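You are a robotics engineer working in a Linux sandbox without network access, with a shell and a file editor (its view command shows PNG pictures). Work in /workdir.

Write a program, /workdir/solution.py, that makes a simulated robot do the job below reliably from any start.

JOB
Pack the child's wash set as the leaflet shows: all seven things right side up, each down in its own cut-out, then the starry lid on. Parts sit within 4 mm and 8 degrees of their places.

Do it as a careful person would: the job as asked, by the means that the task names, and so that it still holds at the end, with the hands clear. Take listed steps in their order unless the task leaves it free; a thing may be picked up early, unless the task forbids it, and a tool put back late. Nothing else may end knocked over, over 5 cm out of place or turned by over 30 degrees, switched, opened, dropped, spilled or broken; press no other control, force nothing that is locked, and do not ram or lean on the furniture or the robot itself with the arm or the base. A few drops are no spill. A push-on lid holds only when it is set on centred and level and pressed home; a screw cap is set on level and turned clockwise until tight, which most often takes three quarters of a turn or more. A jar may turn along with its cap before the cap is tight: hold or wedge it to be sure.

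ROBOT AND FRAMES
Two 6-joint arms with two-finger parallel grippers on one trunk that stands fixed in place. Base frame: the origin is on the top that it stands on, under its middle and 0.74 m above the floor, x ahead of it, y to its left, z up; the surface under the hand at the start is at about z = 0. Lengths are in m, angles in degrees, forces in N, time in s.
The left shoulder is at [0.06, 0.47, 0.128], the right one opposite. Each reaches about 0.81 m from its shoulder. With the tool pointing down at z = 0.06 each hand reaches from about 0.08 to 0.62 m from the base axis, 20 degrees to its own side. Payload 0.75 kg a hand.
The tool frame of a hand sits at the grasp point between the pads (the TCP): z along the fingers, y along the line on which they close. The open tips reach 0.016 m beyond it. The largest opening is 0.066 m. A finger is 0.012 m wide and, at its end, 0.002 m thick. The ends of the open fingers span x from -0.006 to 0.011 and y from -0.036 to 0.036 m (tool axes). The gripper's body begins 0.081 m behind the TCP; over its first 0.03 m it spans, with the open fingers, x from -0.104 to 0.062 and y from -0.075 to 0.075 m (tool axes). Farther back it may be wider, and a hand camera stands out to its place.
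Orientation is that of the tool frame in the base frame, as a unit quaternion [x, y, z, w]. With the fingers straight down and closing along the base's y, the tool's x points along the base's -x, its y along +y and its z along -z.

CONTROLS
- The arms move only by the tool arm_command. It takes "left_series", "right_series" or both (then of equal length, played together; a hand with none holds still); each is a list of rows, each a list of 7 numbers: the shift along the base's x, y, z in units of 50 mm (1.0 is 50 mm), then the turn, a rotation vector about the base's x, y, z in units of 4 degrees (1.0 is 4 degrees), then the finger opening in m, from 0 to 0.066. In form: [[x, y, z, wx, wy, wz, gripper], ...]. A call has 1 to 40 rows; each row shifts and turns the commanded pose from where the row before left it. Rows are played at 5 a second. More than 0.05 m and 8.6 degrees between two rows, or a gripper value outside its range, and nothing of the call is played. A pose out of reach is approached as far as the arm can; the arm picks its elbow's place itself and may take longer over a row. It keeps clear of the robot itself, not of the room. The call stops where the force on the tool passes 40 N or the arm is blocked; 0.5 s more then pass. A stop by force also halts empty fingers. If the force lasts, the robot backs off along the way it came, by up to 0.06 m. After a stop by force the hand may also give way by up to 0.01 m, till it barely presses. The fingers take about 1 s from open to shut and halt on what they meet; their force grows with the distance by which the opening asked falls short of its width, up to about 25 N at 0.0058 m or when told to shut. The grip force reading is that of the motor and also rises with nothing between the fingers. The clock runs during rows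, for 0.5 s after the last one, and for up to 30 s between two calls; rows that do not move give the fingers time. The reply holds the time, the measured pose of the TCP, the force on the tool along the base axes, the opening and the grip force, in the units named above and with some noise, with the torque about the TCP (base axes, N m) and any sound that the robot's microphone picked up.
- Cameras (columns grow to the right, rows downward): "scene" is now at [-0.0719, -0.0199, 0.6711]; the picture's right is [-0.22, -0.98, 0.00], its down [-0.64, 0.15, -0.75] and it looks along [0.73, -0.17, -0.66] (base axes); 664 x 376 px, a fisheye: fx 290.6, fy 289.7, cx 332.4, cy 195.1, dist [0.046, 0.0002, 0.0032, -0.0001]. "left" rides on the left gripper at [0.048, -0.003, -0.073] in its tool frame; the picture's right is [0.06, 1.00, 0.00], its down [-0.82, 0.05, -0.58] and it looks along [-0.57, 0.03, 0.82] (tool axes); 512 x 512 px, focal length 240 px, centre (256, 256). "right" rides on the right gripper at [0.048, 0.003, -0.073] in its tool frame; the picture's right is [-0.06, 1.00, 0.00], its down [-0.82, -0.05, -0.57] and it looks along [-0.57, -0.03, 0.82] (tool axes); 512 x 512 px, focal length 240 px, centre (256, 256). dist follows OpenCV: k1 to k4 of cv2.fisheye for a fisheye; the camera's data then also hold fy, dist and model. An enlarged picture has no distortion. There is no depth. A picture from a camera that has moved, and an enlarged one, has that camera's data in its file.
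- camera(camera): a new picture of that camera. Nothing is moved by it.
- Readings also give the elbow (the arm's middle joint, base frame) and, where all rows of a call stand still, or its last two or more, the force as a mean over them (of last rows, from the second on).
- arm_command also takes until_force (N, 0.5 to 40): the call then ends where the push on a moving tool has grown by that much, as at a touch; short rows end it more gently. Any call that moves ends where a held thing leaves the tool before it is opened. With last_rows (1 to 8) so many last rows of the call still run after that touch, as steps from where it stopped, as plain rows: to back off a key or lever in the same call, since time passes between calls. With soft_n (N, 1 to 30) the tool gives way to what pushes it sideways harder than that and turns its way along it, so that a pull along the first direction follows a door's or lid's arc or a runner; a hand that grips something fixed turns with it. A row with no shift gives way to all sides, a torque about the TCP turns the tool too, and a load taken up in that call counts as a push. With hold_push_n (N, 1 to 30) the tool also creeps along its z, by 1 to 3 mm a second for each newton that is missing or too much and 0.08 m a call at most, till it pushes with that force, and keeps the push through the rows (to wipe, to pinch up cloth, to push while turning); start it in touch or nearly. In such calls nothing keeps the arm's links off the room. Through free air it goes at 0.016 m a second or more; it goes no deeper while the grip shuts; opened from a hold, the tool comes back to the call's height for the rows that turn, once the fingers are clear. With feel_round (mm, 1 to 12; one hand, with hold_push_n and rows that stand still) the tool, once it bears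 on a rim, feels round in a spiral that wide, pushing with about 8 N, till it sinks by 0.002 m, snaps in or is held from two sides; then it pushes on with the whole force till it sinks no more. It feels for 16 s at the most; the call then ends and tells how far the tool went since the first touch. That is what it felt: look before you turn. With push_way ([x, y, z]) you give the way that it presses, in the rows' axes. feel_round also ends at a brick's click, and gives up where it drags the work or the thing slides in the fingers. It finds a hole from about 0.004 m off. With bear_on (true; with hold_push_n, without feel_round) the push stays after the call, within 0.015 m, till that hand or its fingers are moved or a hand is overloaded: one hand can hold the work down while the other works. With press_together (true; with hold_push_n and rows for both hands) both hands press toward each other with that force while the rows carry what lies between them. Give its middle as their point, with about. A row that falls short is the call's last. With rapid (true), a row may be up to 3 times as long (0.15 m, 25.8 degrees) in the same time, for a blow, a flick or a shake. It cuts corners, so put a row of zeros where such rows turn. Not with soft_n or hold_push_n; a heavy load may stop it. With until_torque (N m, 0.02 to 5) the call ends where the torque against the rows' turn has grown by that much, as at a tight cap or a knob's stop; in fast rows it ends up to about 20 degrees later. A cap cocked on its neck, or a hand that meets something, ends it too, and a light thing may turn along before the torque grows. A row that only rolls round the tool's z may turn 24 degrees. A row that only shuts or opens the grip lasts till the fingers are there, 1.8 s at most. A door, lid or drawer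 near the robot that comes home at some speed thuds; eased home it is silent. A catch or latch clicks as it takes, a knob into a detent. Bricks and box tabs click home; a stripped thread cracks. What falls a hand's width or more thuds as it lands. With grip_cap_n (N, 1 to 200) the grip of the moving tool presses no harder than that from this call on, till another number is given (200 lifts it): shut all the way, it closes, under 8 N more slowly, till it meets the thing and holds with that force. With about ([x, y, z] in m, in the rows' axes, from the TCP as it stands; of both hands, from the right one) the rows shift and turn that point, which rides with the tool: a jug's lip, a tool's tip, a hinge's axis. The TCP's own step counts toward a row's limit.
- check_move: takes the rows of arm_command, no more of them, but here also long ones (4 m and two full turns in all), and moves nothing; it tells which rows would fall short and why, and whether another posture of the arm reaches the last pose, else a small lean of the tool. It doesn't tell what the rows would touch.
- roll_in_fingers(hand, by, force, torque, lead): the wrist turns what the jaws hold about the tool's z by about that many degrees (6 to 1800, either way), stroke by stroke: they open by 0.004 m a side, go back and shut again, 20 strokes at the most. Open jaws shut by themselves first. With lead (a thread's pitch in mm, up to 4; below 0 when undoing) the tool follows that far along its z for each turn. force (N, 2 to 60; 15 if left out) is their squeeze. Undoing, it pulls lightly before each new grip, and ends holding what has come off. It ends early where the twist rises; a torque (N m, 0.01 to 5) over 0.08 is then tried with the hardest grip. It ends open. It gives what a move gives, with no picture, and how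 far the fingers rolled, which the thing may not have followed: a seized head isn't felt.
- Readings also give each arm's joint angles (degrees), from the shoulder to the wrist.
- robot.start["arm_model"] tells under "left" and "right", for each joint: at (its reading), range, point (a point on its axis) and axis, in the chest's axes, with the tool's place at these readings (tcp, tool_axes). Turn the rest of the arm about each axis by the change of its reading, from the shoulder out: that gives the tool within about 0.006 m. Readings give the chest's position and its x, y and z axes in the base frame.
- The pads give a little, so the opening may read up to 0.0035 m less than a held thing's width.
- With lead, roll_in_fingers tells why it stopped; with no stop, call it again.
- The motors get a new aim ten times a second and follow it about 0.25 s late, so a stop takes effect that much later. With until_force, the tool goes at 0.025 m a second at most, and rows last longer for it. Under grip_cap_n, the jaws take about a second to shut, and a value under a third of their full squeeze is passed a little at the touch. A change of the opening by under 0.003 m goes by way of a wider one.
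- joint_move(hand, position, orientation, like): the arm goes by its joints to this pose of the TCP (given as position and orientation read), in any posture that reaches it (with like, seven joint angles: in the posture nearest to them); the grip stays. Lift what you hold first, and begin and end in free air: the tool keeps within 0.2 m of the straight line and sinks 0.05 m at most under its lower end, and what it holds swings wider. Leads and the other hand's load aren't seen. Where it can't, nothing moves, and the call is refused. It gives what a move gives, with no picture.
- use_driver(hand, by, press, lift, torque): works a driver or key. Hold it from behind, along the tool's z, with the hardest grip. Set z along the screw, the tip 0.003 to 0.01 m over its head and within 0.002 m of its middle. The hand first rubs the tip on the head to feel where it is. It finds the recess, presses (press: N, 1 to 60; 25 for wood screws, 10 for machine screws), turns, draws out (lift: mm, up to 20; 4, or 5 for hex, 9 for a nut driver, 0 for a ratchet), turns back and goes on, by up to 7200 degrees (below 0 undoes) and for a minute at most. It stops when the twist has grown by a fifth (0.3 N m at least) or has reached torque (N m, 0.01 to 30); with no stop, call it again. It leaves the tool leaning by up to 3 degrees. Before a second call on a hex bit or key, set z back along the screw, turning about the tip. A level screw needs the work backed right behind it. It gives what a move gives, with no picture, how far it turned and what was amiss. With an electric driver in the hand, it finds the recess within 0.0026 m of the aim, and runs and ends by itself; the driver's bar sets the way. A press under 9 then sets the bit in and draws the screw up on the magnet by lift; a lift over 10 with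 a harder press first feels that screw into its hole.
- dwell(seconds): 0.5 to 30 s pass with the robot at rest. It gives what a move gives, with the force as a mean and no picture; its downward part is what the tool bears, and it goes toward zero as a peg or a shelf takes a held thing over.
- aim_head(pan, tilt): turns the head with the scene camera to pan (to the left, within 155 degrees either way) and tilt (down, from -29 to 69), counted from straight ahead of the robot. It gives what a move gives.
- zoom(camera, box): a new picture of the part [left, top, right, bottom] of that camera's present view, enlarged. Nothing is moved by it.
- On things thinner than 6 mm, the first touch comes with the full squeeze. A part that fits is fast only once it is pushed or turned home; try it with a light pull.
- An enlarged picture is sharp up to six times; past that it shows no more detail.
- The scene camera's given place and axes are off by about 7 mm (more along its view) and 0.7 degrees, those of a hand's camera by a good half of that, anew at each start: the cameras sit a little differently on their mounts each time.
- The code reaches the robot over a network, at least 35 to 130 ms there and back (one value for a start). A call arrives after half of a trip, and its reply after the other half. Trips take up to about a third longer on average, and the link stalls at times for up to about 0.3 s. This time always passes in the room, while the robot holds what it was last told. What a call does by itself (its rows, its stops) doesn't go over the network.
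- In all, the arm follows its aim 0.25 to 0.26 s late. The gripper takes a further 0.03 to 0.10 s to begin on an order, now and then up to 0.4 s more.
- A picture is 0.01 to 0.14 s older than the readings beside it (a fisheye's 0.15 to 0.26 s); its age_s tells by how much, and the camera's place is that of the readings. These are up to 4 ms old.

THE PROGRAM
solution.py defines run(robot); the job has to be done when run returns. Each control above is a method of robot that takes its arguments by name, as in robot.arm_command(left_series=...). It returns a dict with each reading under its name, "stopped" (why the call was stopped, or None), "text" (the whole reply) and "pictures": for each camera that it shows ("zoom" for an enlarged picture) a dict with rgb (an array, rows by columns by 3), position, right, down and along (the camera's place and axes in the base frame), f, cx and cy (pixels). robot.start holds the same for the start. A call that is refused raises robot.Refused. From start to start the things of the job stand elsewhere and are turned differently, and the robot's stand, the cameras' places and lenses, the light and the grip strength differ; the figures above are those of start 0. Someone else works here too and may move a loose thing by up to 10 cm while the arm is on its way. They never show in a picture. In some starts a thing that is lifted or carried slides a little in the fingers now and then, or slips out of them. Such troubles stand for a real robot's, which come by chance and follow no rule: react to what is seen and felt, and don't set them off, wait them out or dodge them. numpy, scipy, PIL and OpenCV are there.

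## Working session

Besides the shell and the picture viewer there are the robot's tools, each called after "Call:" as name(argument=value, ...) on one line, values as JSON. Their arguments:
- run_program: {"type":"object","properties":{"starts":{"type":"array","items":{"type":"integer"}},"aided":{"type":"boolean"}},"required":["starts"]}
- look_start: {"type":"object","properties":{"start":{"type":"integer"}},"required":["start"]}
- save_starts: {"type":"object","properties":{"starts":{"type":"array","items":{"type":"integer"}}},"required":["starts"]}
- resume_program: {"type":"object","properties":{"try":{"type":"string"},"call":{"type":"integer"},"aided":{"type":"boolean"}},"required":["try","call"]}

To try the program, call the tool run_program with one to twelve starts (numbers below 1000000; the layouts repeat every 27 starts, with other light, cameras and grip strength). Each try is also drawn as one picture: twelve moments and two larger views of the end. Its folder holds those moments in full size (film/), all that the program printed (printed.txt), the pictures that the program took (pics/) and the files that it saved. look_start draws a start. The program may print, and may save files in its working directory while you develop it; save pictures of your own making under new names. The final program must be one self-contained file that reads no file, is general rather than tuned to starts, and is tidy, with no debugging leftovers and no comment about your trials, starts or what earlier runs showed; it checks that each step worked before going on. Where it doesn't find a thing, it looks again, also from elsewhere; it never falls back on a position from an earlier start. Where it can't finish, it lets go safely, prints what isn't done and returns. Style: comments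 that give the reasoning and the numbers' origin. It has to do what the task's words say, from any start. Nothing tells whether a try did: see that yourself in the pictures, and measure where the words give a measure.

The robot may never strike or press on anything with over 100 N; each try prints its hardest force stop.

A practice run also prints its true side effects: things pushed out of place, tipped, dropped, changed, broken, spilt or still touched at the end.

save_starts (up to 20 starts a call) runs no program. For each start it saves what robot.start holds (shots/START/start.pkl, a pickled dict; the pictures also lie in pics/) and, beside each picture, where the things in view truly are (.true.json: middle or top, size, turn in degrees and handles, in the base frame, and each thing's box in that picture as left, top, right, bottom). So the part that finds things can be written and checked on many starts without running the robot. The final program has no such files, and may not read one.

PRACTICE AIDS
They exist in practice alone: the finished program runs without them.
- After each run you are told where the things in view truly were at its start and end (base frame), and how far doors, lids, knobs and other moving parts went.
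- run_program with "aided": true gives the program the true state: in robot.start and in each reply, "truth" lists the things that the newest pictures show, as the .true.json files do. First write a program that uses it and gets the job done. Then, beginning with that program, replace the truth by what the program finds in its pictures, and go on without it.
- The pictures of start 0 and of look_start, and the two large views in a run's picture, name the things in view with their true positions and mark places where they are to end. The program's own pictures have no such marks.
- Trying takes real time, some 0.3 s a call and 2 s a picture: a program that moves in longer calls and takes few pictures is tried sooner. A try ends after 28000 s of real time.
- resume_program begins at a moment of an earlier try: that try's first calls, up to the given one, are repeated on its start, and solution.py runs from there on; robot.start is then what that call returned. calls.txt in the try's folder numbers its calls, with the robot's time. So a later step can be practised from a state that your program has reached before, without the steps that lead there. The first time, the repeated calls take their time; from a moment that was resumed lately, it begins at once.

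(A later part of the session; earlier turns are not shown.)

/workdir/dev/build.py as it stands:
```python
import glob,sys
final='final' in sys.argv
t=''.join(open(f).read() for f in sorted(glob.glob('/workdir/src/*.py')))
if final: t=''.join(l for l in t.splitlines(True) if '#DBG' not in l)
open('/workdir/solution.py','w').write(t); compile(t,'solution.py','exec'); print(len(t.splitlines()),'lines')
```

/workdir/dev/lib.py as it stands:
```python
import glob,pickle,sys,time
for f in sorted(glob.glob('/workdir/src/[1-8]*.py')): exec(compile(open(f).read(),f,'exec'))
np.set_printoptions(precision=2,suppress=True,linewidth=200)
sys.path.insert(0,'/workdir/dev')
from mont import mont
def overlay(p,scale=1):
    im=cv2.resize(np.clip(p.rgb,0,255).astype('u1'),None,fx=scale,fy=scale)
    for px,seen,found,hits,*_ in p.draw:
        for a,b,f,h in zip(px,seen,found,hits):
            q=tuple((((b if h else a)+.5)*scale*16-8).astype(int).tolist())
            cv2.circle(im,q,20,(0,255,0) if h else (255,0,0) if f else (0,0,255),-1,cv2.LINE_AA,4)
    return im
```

Call:
run_program(starts=[2,3,5,8], aided=true)

```text
start 2: the program ran to its end; ended at 1046 s after 546 calls; force stops 1, the hardest at 43 N; side effects: none; picture: runs/016_start2/film.png
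truly, at the start (base frame, m): wash set box middle [0.366, 0.057, 0.024], turned 90.0 degrees; toothbrush carton middle [0.555, 0.46, 0.011], turned 129.0 degrees; balm tin middle [0.24, 0.262, 0.011], turned 17.0 degrees; tooth gel carton middle [0.377, 0.551, 0.013], turned 116.0 degrees; travel shampoo middle [0.475, 0.274, 0.013], turned 67.0 degrees; honey soap carton middle [0.333, 0.44, 0.012], turned -89.0 degrees; cream tin middle [0.28, 0.343, 0.012], turned 162.0 degrees; bath boat middle [0.197, 0.124, 0.02], turned 73.0 degrees; starry lid middle [0.222, -0.232, 0.024], turned -16.0 degrees; wash set leaflet middle [0.645, 0.057, 0.133], turned -86.0 degrees
truly, at the end (base frame, m): wash set box middle [0.377, 0.057, 0.024], turned 89.0 degrees; toothbrush carton middle [0.311, 0.026, 0.015], turned -91.0 degrees; tooth gel carton middle [0.361, -0.003, 0.017], turned -91.0 degrees; honey soap carton middle [0.426, -0.025, 0.016], turned 89.0 degrees; cream tin middle [0.428, 0.053, 0.016], turned 106.0 degrees; starry lid middle [0.379, 0.059, 0.054], turned 89.0 degrees; centre column middle [0.23, -0.745, 0.052], turned -90.0 degrees
DROP toothbrush carton [([0.545, 0.43, 0.011], 0)]
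Setback: dropped.
Setback: I lost sight of the balm tin.
DROP tooth gel carton [([0.431, 0.329, 0.015], 90)]
Setback: dropped.
Setback: the fingers closed to 0 mm on the tooth gel carton.
Setback: I can't make out how the tooth gel carton lies.
Setback: the fingers closed to 0 mm on the tooth gel carton.
Setback: I can't make out how the tooth gel carton lies.
Setback: the fingers closed to 0 mm on the tooth gel carton.
DROP soap carton [([0.418, 0.31, 0.012], 0)]
Setback: dropped.
DROP cream tin [([0.307, 0.284, 0.012], 0)]
Setback: dropped.
Setback: the left arm was stopped: stopped in row 4 (left hand): the force on the tool passed its limit at 43 N (the readings are from after the stop); the commanded pose is now the measured one.
The set is packed and the lid is on.
time 1045.3

start 3: the program ran to its end; ended at 688 s after 465 calls; force stops 0; side effects: none; picture: runs/016_start3/film.png
truly, at the start (base frame, m): wash set box middle [0.211, 0.038, 0.024], turned 13.0 degrees; toothbrush carton middle [0.427, 0.299, 0.011], turned -67.0 degrees; balm tin middle [0.447, 0.095, 0.011], turned 115.0 degrees; tooth gel carton middle [0.336, 0.42, 0.013], turned -84.0 degrees; travel shampoo middle [0.331, 0.236, 0.013], turned -94.0 degrees; honey soap carton middle [0.542, 0.364, 0.012], turned 148.0 degrees; cream tin middle [0.067, 0.302, 0.012], turned -123.0 degrees; bath boat middle [0.146, 0.234, 0.02], turned -68.0 degrees; starry lid middle [0.423, -0.307, 0.024], turned 78.0 degrees; wash set leaflet middle [0.595, 0.082, 0.133], turned -89.0 degrees
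truly, at the end (base frame, m): wash set box middle [0.21, 0.015, 0.024], turned 17.0 degrees; toothbrush carton middle [0.158, 0.072, 0.015], turned -163.0 degrees; balm tin middle [0.283, 0.104, 0.015], turned 132.0 degrees; tooth gel carton middle [0.148, 0.012, 0.017], turned 17.0 degrees; travel shampoo middle [0.269, 0.041, 0.017], turned 17.0 degrees; honey soap carton middle [0.145, -0.058, 0.016], turned 17.0 degrees; cream tin middle [0.221, -0.034, 0.016], turned -92.0 degrees; bath boat middle [0.263, 0.078, 0.041], turned 15.0 degrees; starry lid middle [0.423, -0.307, 0.024], turned 78.0 degrees
DROP toothbrush carton [([0.422, 0.298, 0.011], 0)]
Setback: dropped.
DROP shampoo [([0.365, 0.181, 0.013], 0)]
Setback: dropped.
DROP soap carton [([0.392, 0.339, 0.012], 0)]
Setback: dropped.
Setback: the soap carton doesn't go down into its place.
Setback: the left arm was stopped: stopped in row 4 (left hand): the arm was blocked (upper arm on something outside); the commanded pose is now the measured one.
Setback: the left arm was stopped: stopped in row 4 (left hand): the arm was blocked (upper arm on something outside); the commanded pose is now the measured one.
DROP bath boat [([0.263, 0.078, 0.041], 43)]
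Setback: dropped.
Setback: no hand can get at the bath boat and its place.
Setback: no hand can get at the bath boat and its place.
Setback: no hand can get at the bath boat and its place.
Setback: no hand can get at the bath boat and its place.
Setback: no hand can get at the bath boat and its place.
Setback: no hand can get at the bath boat and its place.
Setback: no hand can get at the bath boat and its place.
Setback: no hand can get at the bath boat and its place.
Setback: no hand can get at the bath boat and its place.
Setback: no hand can get at the bath boat and its place.
Setback: no hand can get at the bath boat and its place.
Setback: no hand can get at the bath boat and its place.
Setback: no hand can get at the bath boat and its place.
Setback: no hand can get at the bath boat and its place.
Setback: no hand can get at the bath boat and its place.
Not done: bath boat, lid.
time 687.8

start 5: the program ran to its end; ended at 518 s after 366 calls; force stops 0; side effects: none; picture: runs/016_start5/film.png
truly, at the start (base frame, m): wash set box middle [0.371, 0.053, 0.024], turned 180.0 degrees; toothbrush carton middle [0.55, 0.368, 0.011], turned -142.0 degrees; balm tin middle [0.142, 0.086, 0.011], turned 5.0 degrees; tooth gel carton middle [0.359, 0.417, 0.013], turned -56.0 degrees; travel shampoo middle [0.363, 0.277, 0.013], turned -104.0 degrees; honey soap carton middle [0.343, 0.527, 0.012], turned 143.0 degrees; cream tin middle [0.245, 0.228, 0.012], turned -98.0 degrees; bath boat middle [0.253, 0.438, 0.02], turned 71.0 degrees; starry lid middle [0.251, -0.233, 0.024], turned 143.0 degrees; wash set leaflet middle [0.655, 0.055, 0.133], turned -91.0 degrees
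truly, at the end (base frame, m): wash set box middle [0.373, 0.049, 0.024], turned -179.0 degrees; toothbrush carton middle [0.407, -0.018, 0.015], turned -179.0 degrees; balm tin middle [0.279, -0.016, 0.015], turned 125.0 degrees; tooth gel carton middle [0.434, 0.035, 0.017], turned 1.0 degrees; travel shampoo middle [0.309, 0.043, 0.017], turned -179.0 degrees; honey soap carton middle [0.453, 0.103, 0.016], turned -179.0 degrees; cream tin middle [0.375, 0.102, 0.016], turned -123.0 degrees; bath boat middle [0.295, 0.104, 0.024], turned -179.0 degrees; starry lid middle [0.375, 0.051, 0.054], turned -179.0 degrees; centre column middle [0.23, -0.745, 0.052], turned -90.0 degrees
DROP tooth gel carton [([0.444, 0.231, 0.013], 0)]
Setback: dropped.
Setback: I lost sight of the soap carton.
Setback: I lost sight of the soap carton.
DROP soap carton [([0.444, 0.411, 0.012], 0)]
Setback: dropped.
DROP cream tin [([0.36, 0.119, 0.027], 0)]
Setback: dropped.
Setback: I can't make out how the cream tin lies.
DROP lid [([0.299, -0.144, 0.047], 13)]
Setback: dropped.
The set is packed and the lid is on.
time 518.2

start 8: the program ran to its end; ended at 706 s after 484 calls; force stops 0; side effects: none; picture: runs/016_start8/film.png
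truly, at the start (base frame, m): wash set box middle [0.238, 0.049, 0.024], turned 75.0 degrees; toothbrush carton middle [0.455, 0.22, 0.011], turned 116.0 degrees; balm tin middle [0.122, 0.298, 0.011], turned -37.0 degrees; tooth gel carton middle [0.291, 0.538, 0.013], turned -159.0 degrees; travel shampoo middle [0.28, 0.268, 0.013], turned -151.0 degrees; honey soap carton middle [0.461, 0.443, 0.012], turned -161.0 degrees; cream tin middle [0.229, 0.41, 0.012], turned -10.0 degrees; bath boat middle [0.606, 0.336, 0.02], turned -129.0 degrees; starry lid middle [0.33, -0.315, 0.024], turned -33.0 degrees; wash set leaflet middle [0.639, -0.022, 0.133], turned -92.0 degrees
truly, at the end (base frame, m): wash set box middle [0.246, 0.045, 0.024], turned 75.0 degrees; toothbrush carton middle [0.173, 0.029, 0.015], turned 75.0 degrees; balm tin middle [0.21, 0.151, 0.015], turned -73.0 degrees; tooth gel carton middle [0.218, -0.011, 0.017], turned 75.0 degrees; travel shampoo middle [0.256, 0.108, 0.017], turned 75.0 degrees; honey soap carton middle [0.275, -0.047, 0.016], turned -105.0 degrees; cream tin middle [0.294, 0.029, 0.016], turned -36.0 degrees; bath boat middle [0.317, 0.105, 0.024], turned 75.0 degrees; starry lid middle [0.247, 0.046, 0.054], turned 75.0 degrees; centre column middle [0.23, -0.745, 0.052], turned -90.0 degrees
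DROP balm tin [([0.132, 0.226, 0.011], 180)]
Setback: dropped.
Setback: the balm tin isn't where it was.
Setback: the balm tin isn't where it was.
Setback: the balm tin isn't where it was.
Setback: the balm tin isn't where it was.
Setback: the balm tin isn't where it was.
Setback: I can't make out how the balm tin lies.
Setback: the shampoo isn't down in its place.
DROP soap carton [([0.469, 0.372, 0.012], 0)]
Setback: dropped.
DROP cream tin [([0.298, 0.047, 0.027], 0)]
Setback: dropped.
DROP lid [([0.336, -0.28, 0.024], 0)]
Setback: dropped.
The set is packed and the lid is on.
time 705.3
```

```bash
cd /workdir; sed -i 's#s.dir=sorted(glob.glob(.*#s.dir="/workdir/runs/"+name#' dev/runlib.py; grep -v -E "settle|search (box|lid|sham|soap|cream|bath)|travel" runs/016_start2/log.txt | sed -n '/DROP tooth gel/,/seat tooth gel/p' | cut -c1-150 | head -75
```

```text
 201.3 DROP tooth gel carton [([0.431, 0.329, 0.015], 90)]
 201.3 SETBACK dropped
 207.1 search tooth gel carton 0.76 0.75 176 [435.6 321.1 18.1] 31.02 tilt 90.69
 207.1 MOVE tooth gel carton left 8.45 False lean 0.69 opening 44.00 goal [133.7 243.6 8.4 -20.4 35.4 -115.9]
 227.5 sight tooth gel carton 0.86 0.87 196 [-0.4 3.8 -6.6 -7.3 -0.8 -3.7]
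 227.5 MOVE tooth gel carton left 8.83 False lean 7.99 opening 44.00 goal [133.5 251.3 15.0 -29.6 110.4 -110.4]
 232.2 sight tooth gel carton 0.74 0.82 186 [0.3 6.5 -1.3 -0.5 8.6 179.3]
 232.2 MOVE tooth gel carton left 8.95 False lean 13.49 opening 44.00 goal [133.5 251.3 15.0 87.8 23.5 23.5]
 236.3 sight tooth gel carton 0.69 0.85 192 [1.2 -11.7 -0.1 4.9 0.1 3.3]
 238.8 track tooth gel carton 0.74 122 [-1.2 0.9 -0.2 0.5 0.3 0.3]
 244.4 track tooth gel carton 0.74 122 [-0.2 2.7 0.6 -0.2 0.1 -0.0]
 246.2 gripped tooth gel carton 26.40 [-0.8 0.1 0.3 0.4 -0.5 -1.7]
 248.0 held tooth gel carton 0.66 95 [-5.3 2.5 -2.3 -2.2 -0.1 -2.7] sd [0.4 0.5 0.2 0.7 0.1 0.5] 26.10
 255.9 held tooth gel carton 0.76 109 [2.5 3.4 0.0 -0.3 0.6 1.8] sd [0.2 0.2 0.1 0.6 0.1 0.2] 26.00
 261.2   down 8.00 -0.44
 262.4   down 2.00 -0.37
 263.7   down -4.00 2.54
 272.6 search tooth gel carton 0.70 0.66 156 [149.5 244.4 15.6] -174.46 tilt 98.04
 272.6 MOVE tooth gel carton left 5.73 False lean 47.84 opening 48 goal [140.0 240.0 0.0 0.0 0.0 30.0]
 289.0 sight tooth gel carton 0.41 0.82 108 [-2.5 6.7 11.3 -0.9 1.5 2.4]
 292.9 track tooth gel carton 0.11 4 [0.1 0.5 -0.0 0.1 -0.0 -0.0]
 295.9 track tooth gel carton 0.79 55 [0.0 -0.0 -0.1 -1.1 2.1 0.0]
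 300.8 gripped tooth gel carton 0.00 [-0.7 0.8 0.2 0.3 -0.5 0.0]
 300.8 SETBACK the fingers closed to 0 mm on the tooth gel carton
 307.8 search tooth gel carton 0.66 0.74 112 [146.1 245.2 14.7] -166.25 tilt 61.76
 307.8 MOVE tooth gel carton left 2.70 False lean 30.97 opening 48 goal [140.0 240.0 0.0 0.0 0.0 30.0]
 324.1 sight tooth gel carton 0.60 0.95 128 [37.0 1.1 -37.9 0.4 119.1 -3.8]
 324.1 MOVE tooth gel carton left 12.82 False lean 46.04 opening 48 goal [128.7 233.5 54.0 -110.4 -29.6 -110.4]
 342.7 sight tooth gel carton 0.72 0.62 60 [11.7 28.1 18.7 169.3 3.1 34.2]
 342.7 MOVE tooth gel carton left 0.29 True lean 14.49 opening 48 goal [358.3 -9.4 5.0 -0.0 -0.0 -91.2]
 359.8 sight tooth gel carton 0.53 0.60 99 [-13.1 8.7 -19.3 174.2 -1.2 33.7]
 359.8 SETBACK I can't make out how the tooth gel carton lies
 372.7 search tooth gel carton 0.70 0.66 155 [149.6 244.4 15.5] -174.44 tilt 98.04
 372.7 MOVE tooth gel carton left 6.73 False lean 47.84 opening 48 goal [140.0 240.0 0.0 0.0 0.0 30.0]
 390.2 sight tooth gel carton 0.43 0.82 108 [-2.9 7.1 11.4 -0.9 1.4 3.0]
 394.0 track tooth gel carton 0.11 4 [0.1 0.4 -0.0 0.1 -0.0 -0.0]
 396.0 track tooth gel carton 0.79 56 [0.0 -0.1 -0.4 -1.1 1.9 0.0]
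 397.9 gripped tooth gel carton 0.10 [-1.2 -0.9 -0.3 -0.9 2.2 0.1]
 397.9 SETBACK the fingers closed to 0 mm on the tooth gel carton
 404.9 search tooth gel carton 0.66 0.74 112 [146.1 245.2 14.6] -166.20 tilt 61.67
 404.9 MOVE tooth gel carton left 2.69 False lean 30.97 opening 48 goal [140.0 240.0 0.0 0.0 0.0 30.0]
 425.0 sight tooth gel carton 0.63 0.95 125 [37.4 1.0 -37.6 152.5 -0.6 89.4]
 425.0 MOVE tooth gel carton left 12.83 False lean 46.06 opening 48 goal [128.7 233.5 54.0 -23.5 87.8 23.5]
 444.9 sight tooth gel carton 0.67 0.68 104 [18.7 -25.0 -3.3 -1.6 12.9 -178.8]
 444.9 MOVE tooth gel carton left 12.65 False lean 45.07 opening 48 goal [150.9 226.7 54.0 -22.6 87.9 22.6]
 461.3 sight tooth gel carton 0.61 0.76 116 [-6.2 -25.4 26.2 -2.2 -176.9 -5.4]
 461.3 SETBACK I can't make out how the tooth gel carton lies
 468.0 search tooth gel carton 0.70 0.66 155 [149.5 244.4 15.5] -174.45 tilt 98.04
 468.0 MOVE tooth gel carton left 7.73 False lean 47.84 opening 48 goal [140.0 240.0 0.0 0.0 0.0 30.0]
 489.3 sight tooth gel carton 0.43 0.82 108 [-3.5 9.1 11.2 -0.9 1.6 4.5]
 489.3 MOVE tooth gel carton left 7.86 False lean 46.63 opening 48 goal [140.0 240.0 0.0 0.0 0.0 30.0]
 492.0 sight tooth gel carton 0.46 0.83 110 [-2.8 11.1 1.3 -0.7 3.1 -1.2]
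 496.1 track tooth gel carton 0.00 0 [0.0 0.0 0.0 0.0 0.0 0.0]
 502.4 track tooth gel carton 0.79 96 [0.1 0.1 -0.5 -0.9 0.5 -0.0]
 510.1 gripped tooth gel carton 0.00 [3.4 2.3 -1.4 -1.3 1.0 1.9]
 510.1 SETBACK the fingers closed to 0 mm on the tooth gel carton
 517.3 search tooth gel carton 0.70 0.66 155 [149.5 244.4 15.6] -174.45 tilt 98.04
 517.3 MOVE tooth gel carton left 7.85 False lean 47.84 opening 48 goal [138.3 239.0 8.0 -2.2 8.3 29.9]
 536.4 sight tooth gel carton 0.55 1.00 78 [2.6 -8.0 39.4 -74.4 -20.5 67.5]
 536.4 MOVE tooth gel carton left 10.52 False lean 41.98 opening 44.00 goal [128.7 233.5 54.0 -23.5 87.8 23.5]
 557.3 sight tooth gel carton 0.59 0.94 161 [56.1 7.6 -31.5 49.3 -47.7 28.5]
 557.3 MOVE tooth gel carton left 8.83 False lean 2.71 opening 44.00 goal [146.5 228.7 15.0 29.6 -110.4 -110.4]
 575.8 sight tooth gel carton 0.75 0.82 186 [-11.7 -2.9 6.6 1.8 -0.4 -4.5]
 580.3 track tooth gel carton 0.74 122 [-0.3 1.4 2.4 -0.2 0.3 -0.4]
 582.8 track tooth gel carton 0.69 113 [-0.0 -0.2 0.6 0.2 0.2 0.1]
 584.4 gripped tooth gel carton 25.40 [-0.8 -0.2 0.8 0.3 0.5 -0.0]
 586.2 held tooth gel carton 0.69 100 [-0.0 -0.5 -1.2 -0.9 0.2 0.3] sd [0.0 0.2 0.1 0.6 0.1 0.2] 25.40
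 594.5 held tooth gel carton 0.69 99 [-0.3 -0.7 -0.1 0.1 0.2 -1.2] sd [0.1 0.3 0.1 0.7 0.1 0.4] 25.40
 598.3   down 8.00 -2.05
 599.5   down 2.00 -1.16
 600.7   down -4.00 2.87
 602.2   down -10.00 7.54
 611.1 search tooth gel carton 0.68 0.83 144 [148.1 245.2 -5.1] -151.92 tilt 172.23
 611.1 MOVE shampoo left 0.11 True lean 0.31 opening 58 goal [370.1 114.5 5.0 0.0 0.0 88.8]
 627.3 sight shampoo 0.77 0.94 129 [-7.9 -0.2 -2.7 -1.2 1.1 0.6]
```

```bash
cd /workdir && grep -v -E "settle|search" runs/016_start2/log.txt | grep -B12 -A3 "force on the tool" | cut -c1-150; echo; grep -v -E "settle|search| held | box " runs/016_start3/log.txt | sed -n '/DROP soap/,/DROP bath/p' | cut -c1-150
```

```text
 872.3 box 0.90 133 [0.0 -0.0 -0.4 0.1 0.0 -0.0] sd [0.1 0.1 0.2 0.2 0.1 0.1]
 872.3   lined 0.83 [0.2 0.8 0.3 1.1 -0.7 0.1]
 875.2 held bath boat 0.70 66 [-0.1 0.3 -0.1 0.7 0.5 0.7] sd [0.2 0.1 0.3 0.3 0.4 0.2] 35.20
 875.2 box 0.89 126 [-0.1 0.4 0.5 -0.1 -0.0 0.1] sd [0.1 0.1 0.2 0.1 0.1 0.1]
 875.2   lowered 0.46 [0.9 -0.2 -0.6 2.0 -0.7 0.2] [-8.6, 6.5, -0.6]
 878.9 box sight 0.00 0.94 203 [1.0 -2.0 -0.2 -0.0 0.2 -1.1]
 878.9 seat bath boat 0.93 112 [1.5 1.0 -0.9 1.6 -1.2 0.9]
 878.9 travel left [300.0 380.0 300.0] via None gap 31.81 of 8 rows 15
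 883.0 MOVE tooth gel carton left 12.59 False lean 45.52 opening 48 goal [180.0 173.0 54.0 69.3 -69.3 69.3]
 883.0 travel left [142.6 230.8 89.0] via None gap 47.46 of 8 rows 26
 899.8 sight tooth gel carton 0.66 0.88 144 [6.6 5.4 15.3 2.6 -1.7 -2.0]
 904.1 track tooth gel carton 0.90 94 [2.2 -1.3 0.1 0.3 -0.5 -0.5]
 908.4 SETBACK the left arm was stopped: stopped in row 4 (left hand): the force on the tool passed its limit at 43 N (the readings are from after the
 911.4 travel left [300.0 380.0 300.0] via None gap 29.32 of 8 rows 26
 917.5 MOVE tooth gel carton left 12.60 False lean 45.52 opening 48 goal [180.0 173.0 54.0 69.3 69.3 -69.3]
 917.5 travel left [163.1 241.8 89.0] via None gap 47.47 of 8 rows 11

 272.0 DROP soap carton [([0.392, 0.339, 0.012], 0)]
 272.0 SETBACK dropped
 274.6 travel left [300.0 380.0 300.0] via None gap 61.88 of 8 rows 9
 277.2 MOVE soap carton left 0.21 True lean 0.20 opening 62 goal [141.6 -48.0 5.0 -0.0 -0.0 -167.7]
 277.2 travel left [393.3 330.3 93.1] via None gap 51.74 of 8 rows 9
 282.4 sight soap carton 0.85 0.88 91 [-4.3 -1.1 -0.6 -0.3 1.4 -0.1]
 284.7 track soap carton 0.88 91 [0.4 0.2 0.1 -0.2 -0.1 -0.1]
 286.2 track soap carton 0.88 91 [0.4 -0.1 0.1 -0.1 -0.1 -0.0]
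 288.3 gripped soap carton 43.00 [0.8 0.1 -0.6 0.0 -0.2 0.1]
 290.2 travel left [139.7 -48.4 93.0] via None gap 12.40 of 8 rows 27
 296.6   lined 2.36 [-2.2 0.5 43.8 -2.2 0.9 -0.4]
 300.6   lined 1.11 [-1.0 0.5 7.7 0.2 0.3 0.2]
 304.3   lined 2.77 [-2.7 -0.1 1.5 -0.1 -0.0 -0.2]
 306.7   lined 2.27 [-2.2 -0.1 1.0 0.1 -0.1 -0.1]
 309.2   lined 1.77 [-1.7 -0.0 0.7 0.2 -0.2 -0.1]
 310.7   lined 1.79 [-1.7 0.7 -0.2 0.3 -0.4 -0.2]
 312.0   lined 1.73 [-1.6 0.1 -0.2 0.1 -0.4 -0.3]
 316.5   lowered 11.42 [-0.9 1.4 10.7 -0.3 -1.2 -0.4] [-1.0, 12.7, 9.3]
 318.2   lined 1.19 [-1.0 0.3 -1.3 -0.3 -1.4 -0.4]
 319.6   lined 1.10 [-1.1 0.4 -0.2 -0.2 -0.3 0.1]
 321.1   lined 1.07 [-1.0 0.2 -0.7 -0.1 -0.3 0.1]
 322.4   lined 0.98 [-1.0 0.1 -0.4 -0.1 -0.3 0.1]
 324.6   lowered 11.29 [-0.4 1.7 11.2 -0.1 -0.1 -0.7] [-1.7, 14.3, 9.2]
 326.1   lined 1.26 [-0.9 0.0 -0.6 -0.4 -0.2 -0.8]
 327.6   lined 0.97 [-0.8 0.6 0.2 -0.3 -0.4 -0.5]
 331.0   lined 1.76 [-1.7 0.4 0.9 -0.1 -0.5 -0.0]
 334.5   lined 0.79 [-0.7 0.5 0.3 -0.6 -0.6 0.2]
 336.6   lowered 11.20 [-0.9 1.0 10.7 -0.7 -0.4 -0.6] [-1.6, 12.3, 9.0]
 338.2   lined 1.89 [-1.6 0.9 0.7 -0.4 -0.5 -0.8]
 341.7   lined 1.68 [-1.6 0.5 0.7 -0.5 -0.5 -0.1]
 346.2   lined 1.52 [-1.5 -0.1 0.2 -0.2 -0.3 -0.1]
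 347.6   lined 1.11 [-1.1 0.3 0.8 -0.2 -0.3 0.0]
 352.2   lined 2.43 [-0.2 2.4 2.7 -0.2 -0.4 0.0]
 354.8   lined 2.44 [-2.4 -0.4 -0.6 -0.5 -0.1 -0.1]
 357.2   lined 1.33 [-1.3 1.2 0.3 -0.2 -0.1 0.1]
 359.3   lowered 11.75 [-1.1 1.2 11.5 -0.4 -0.2 -0.4] [-1.4, 11.2, 10.3]
 360.9   lined 1.36 [-1.2 0.3 0.9 -0.4 -0.4 -0.5]
 363.3   lined 1.25 [-1.2 0.0 0.5 -0.7 -0.3 0.0]
 364.8   lined 1.10 [-1.1 0.5 0.4 -0.6 -0.3 0.1]
 366.2   lined 1.00 [-1.0 -0.1 -0.2 -0.8 -0.3 0.0]
 368.1   lowered 11.40 [-0.7 1.1 11.0 -0.8 -0.3 -0.6] [-1.5, 13.6, 8.6]
 369.8 SETBACK the soap carton doesn't go down into its place
 372.8 travel left [300.0 380.0 170.0] via None gap 16.81 of 8 rows 27
 379.1 travel left [302.3 240.0 92.7] via None gap 63.00 of 8 rows 7
 386.3   down 8.00 -0.20
 387.5   down 2.00 0.03
 388.7   down -4.00 4.73
 391.8 travel left [300.0 380.0 300.0] via None gap 59.58 of 8 rows 10
 394.6 MOVE soap carton left 0.33 True lean 0.12 opening 62 goal [141.8 -60.9 5.0 0.0 0.0 15.2]
 394.6 travel left [301.9 238.3 93.1] via None gap 51.74 of 8 rows 29
 403.4 sight soap carton 0.85 0.72 75 [-4.1 -1.2 0.1 -0.6 0.7 -0.3]
 416.1 track soap carton 0.65 68 [0.6 0.1 -0.2 -0.1 0.1 0.0]
 417.5 track soap carton 0.72 75 [0.4 0.2 -0.0 0.0 0.1 -0.1]
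 419.6 gripped soap carton 42.90 [-1.3 -0.1 0.0 0.3 0.3 0.2]
 421.5 travel left [139.4 -61.4 91.8] via None gap 15.57 of 8 rows 15
 425.5   lined 3.98 [3.9 -0.1 42.9 1.7 -0.8 -0.2]
 428.3   lined 1.30 [1.2 0.2 5.0 -0.2 -0.3 -0.2]
 430.5   lined 2.03 [2.0 -0.0 0.5 0.1 -0.2 0.1]
 433.7   lined 2.54 [2.5 0.6 0.8 -0.0 -0.0 0.1]
 436.1   lined 1.87 [1.9 0.2 -0.4 -0.0 0.0 -0.0]
 438.2   lined 1.50 [1.5 -1.5 1.4 -0.3 0.1 -0.0]
 440.2   lined 1.23 [1.2 0.0 -1.2 0.0 -0.1 0.2]
 442.9   lowered 3.38 [1.4 0.6 2.9 0.6 -0.5 -0.2] [-0.8, 13.7, 2.9]
 448.0 seat soap carton 0.88 91 [-1.0 0.3 -0.9 -0.4 -0.7 0.0]
 448.0 travel left [300.0 380.0 300.0] via None gap 28.41 of 8 rows 27
 454.5 MOVE cream tin left 0.07 True lean 0.01 opening 66 goal [218.7 -44.3 5.0 0.0 0.0 16.4]
 454.5 travel left [64.8 291.7 93.0] via None gap -39.13 of -41.13 rows 15
 460.0 sight cream tin 0.86 0.81 29 [-1.6 -2.6 -0.9 0.4 -0.3 6.0]
 462.0 track cream tin 0.81 29 [0.2 0.1 0.7 -0.1 0.4 -0.0]
 463.4 track cream tin 0.81 29 [0.1 -0.0 0.1 -0.5 0.2 -0.0]
 465.0 gripped cream tin 45.70 [-0.5 -0.9 0.2 -0.7 0.3 -0.1]
 469.6 SETBACK the left arm was stopped: stopped in row 4 (left hand): the arm was blocked (upper arm on something outside); the commanded pose is now
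 473.3 SETBACK the left arm was stopped: stopped in row 4 (left hand): the arm was blocked (upper arm on something outside); the commanded pose is now
 476.6 travel left [300.0 380.0 170.0] via None gap -45.68 of -50.26 rows 15
 480.5 travel left [301.4 239.1 92.1] via None gap 63.00 of 8 rows 7
 488.1   down 8.00 -0.95
 489.4   down 2.00 -1.02
 490.6   down -4.00 3.99
 493.7 travel left [300.0 380.0 300.0] via None gap 60.49 of 8 rows 10
 496.5 MOVE cream tin left 0.06 True lean 0.04 opening 66 goal [218.7 -44.3 5.0 0.0 0.0 -28.6]
 496.5 travel left [305.4 237.9 93.0] via None gap 51.00 of 8 rows 10
 501.5 sight cream tin 0.86 0.81 29 [-2.6 -0.9 -0.8 -0.1 0.2 4.5]
 503.4 track cream tin 0.94 34 [0.5 0.2 0.4 -0.4 0.4 0.1]
 504.8 track cream tin 1.00 36 [0.2 -0.0 0.1 0.0 0.1 0.0]
 506.9 gripped cream tin 46.30 [-0.6 -0.1 0.5 0.2 0.4 0.1]
 508.7 travel left [219.4 -46.6 92.7] via None gap 15.47 of 8 rows 13
 512.3   lined 1.84 [-0.2 1.8 45.5 1.1 0.1 0.0]
 515.0   lined 0.72 [-0.3 0.7 2.7 0.9 0.0 -0.1]
 516.3   lined 0.47 [0.5 0.3 1.2 0.5 -0.3 -0.1]
 518.1   lowered 2.02 [-0.9 0.5 0.7 2.0 1.2 -0.4] [-4.9, 13.3, 0.3]
 521.4 seat cream tin 0.86 31 [-0.9 0.3 -1.0 -0.1 -0.3 0.0]
 521.4 travel left [300.0 380.0 300.0] via None gap 28.84 of 8 rows 22
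 527.0 MOVE bath boat left 0.19 True lean 0.10 opening 54 goal [296.3 -24.6 5.0 0.0 0.0 16.4]
 527.0 travel left [142.1 229.6 93.1] via None gap 32.56 of 8 rows 12
 531.8 sight bath boat 0.88 0.87 100 [0.9 -2.1 -0.5 -0.2 0.4 -0.4]
 533.5 track bath boat 0.88 101 [-0.4 0.1 0.2 -0.3 0.3 0.0]
 535.2 track bath boat 0.99 102 [0.4 0.0 -0.1 -0.3 -0.2 0.1]
 536.8 gripped bath boat 34.90 [0.4 -0.0 -0.3 -0.4 -0.1 0.1]
 538.6 travel left [291.1 -26.2 92.8] via None gap 15.88 of 8 rows 15
 544.1 DROP bath boat [([0.263, 0.078, 0.041], 43)]
```

```bash
cd /workdir && cp -r src hist/src4 2>/dev/null; ls; wc -l src/*; python3 dev/build.py
```

```text
dev
hist
pics
runs
shots
solution.py
src
start0
tmp
   128 src/10_geom.py
    11 src/11_debug.py
   142 src/20_shapes.py
   153 src/25_models.py
   279 src/30_vision.py
   257 src/35_scene.py
   271 src/40_arm.py
   352 src/50_plan.py
   508 src/60_job.py
     9 src/90_run.py
  2110 total
2110 lines
```

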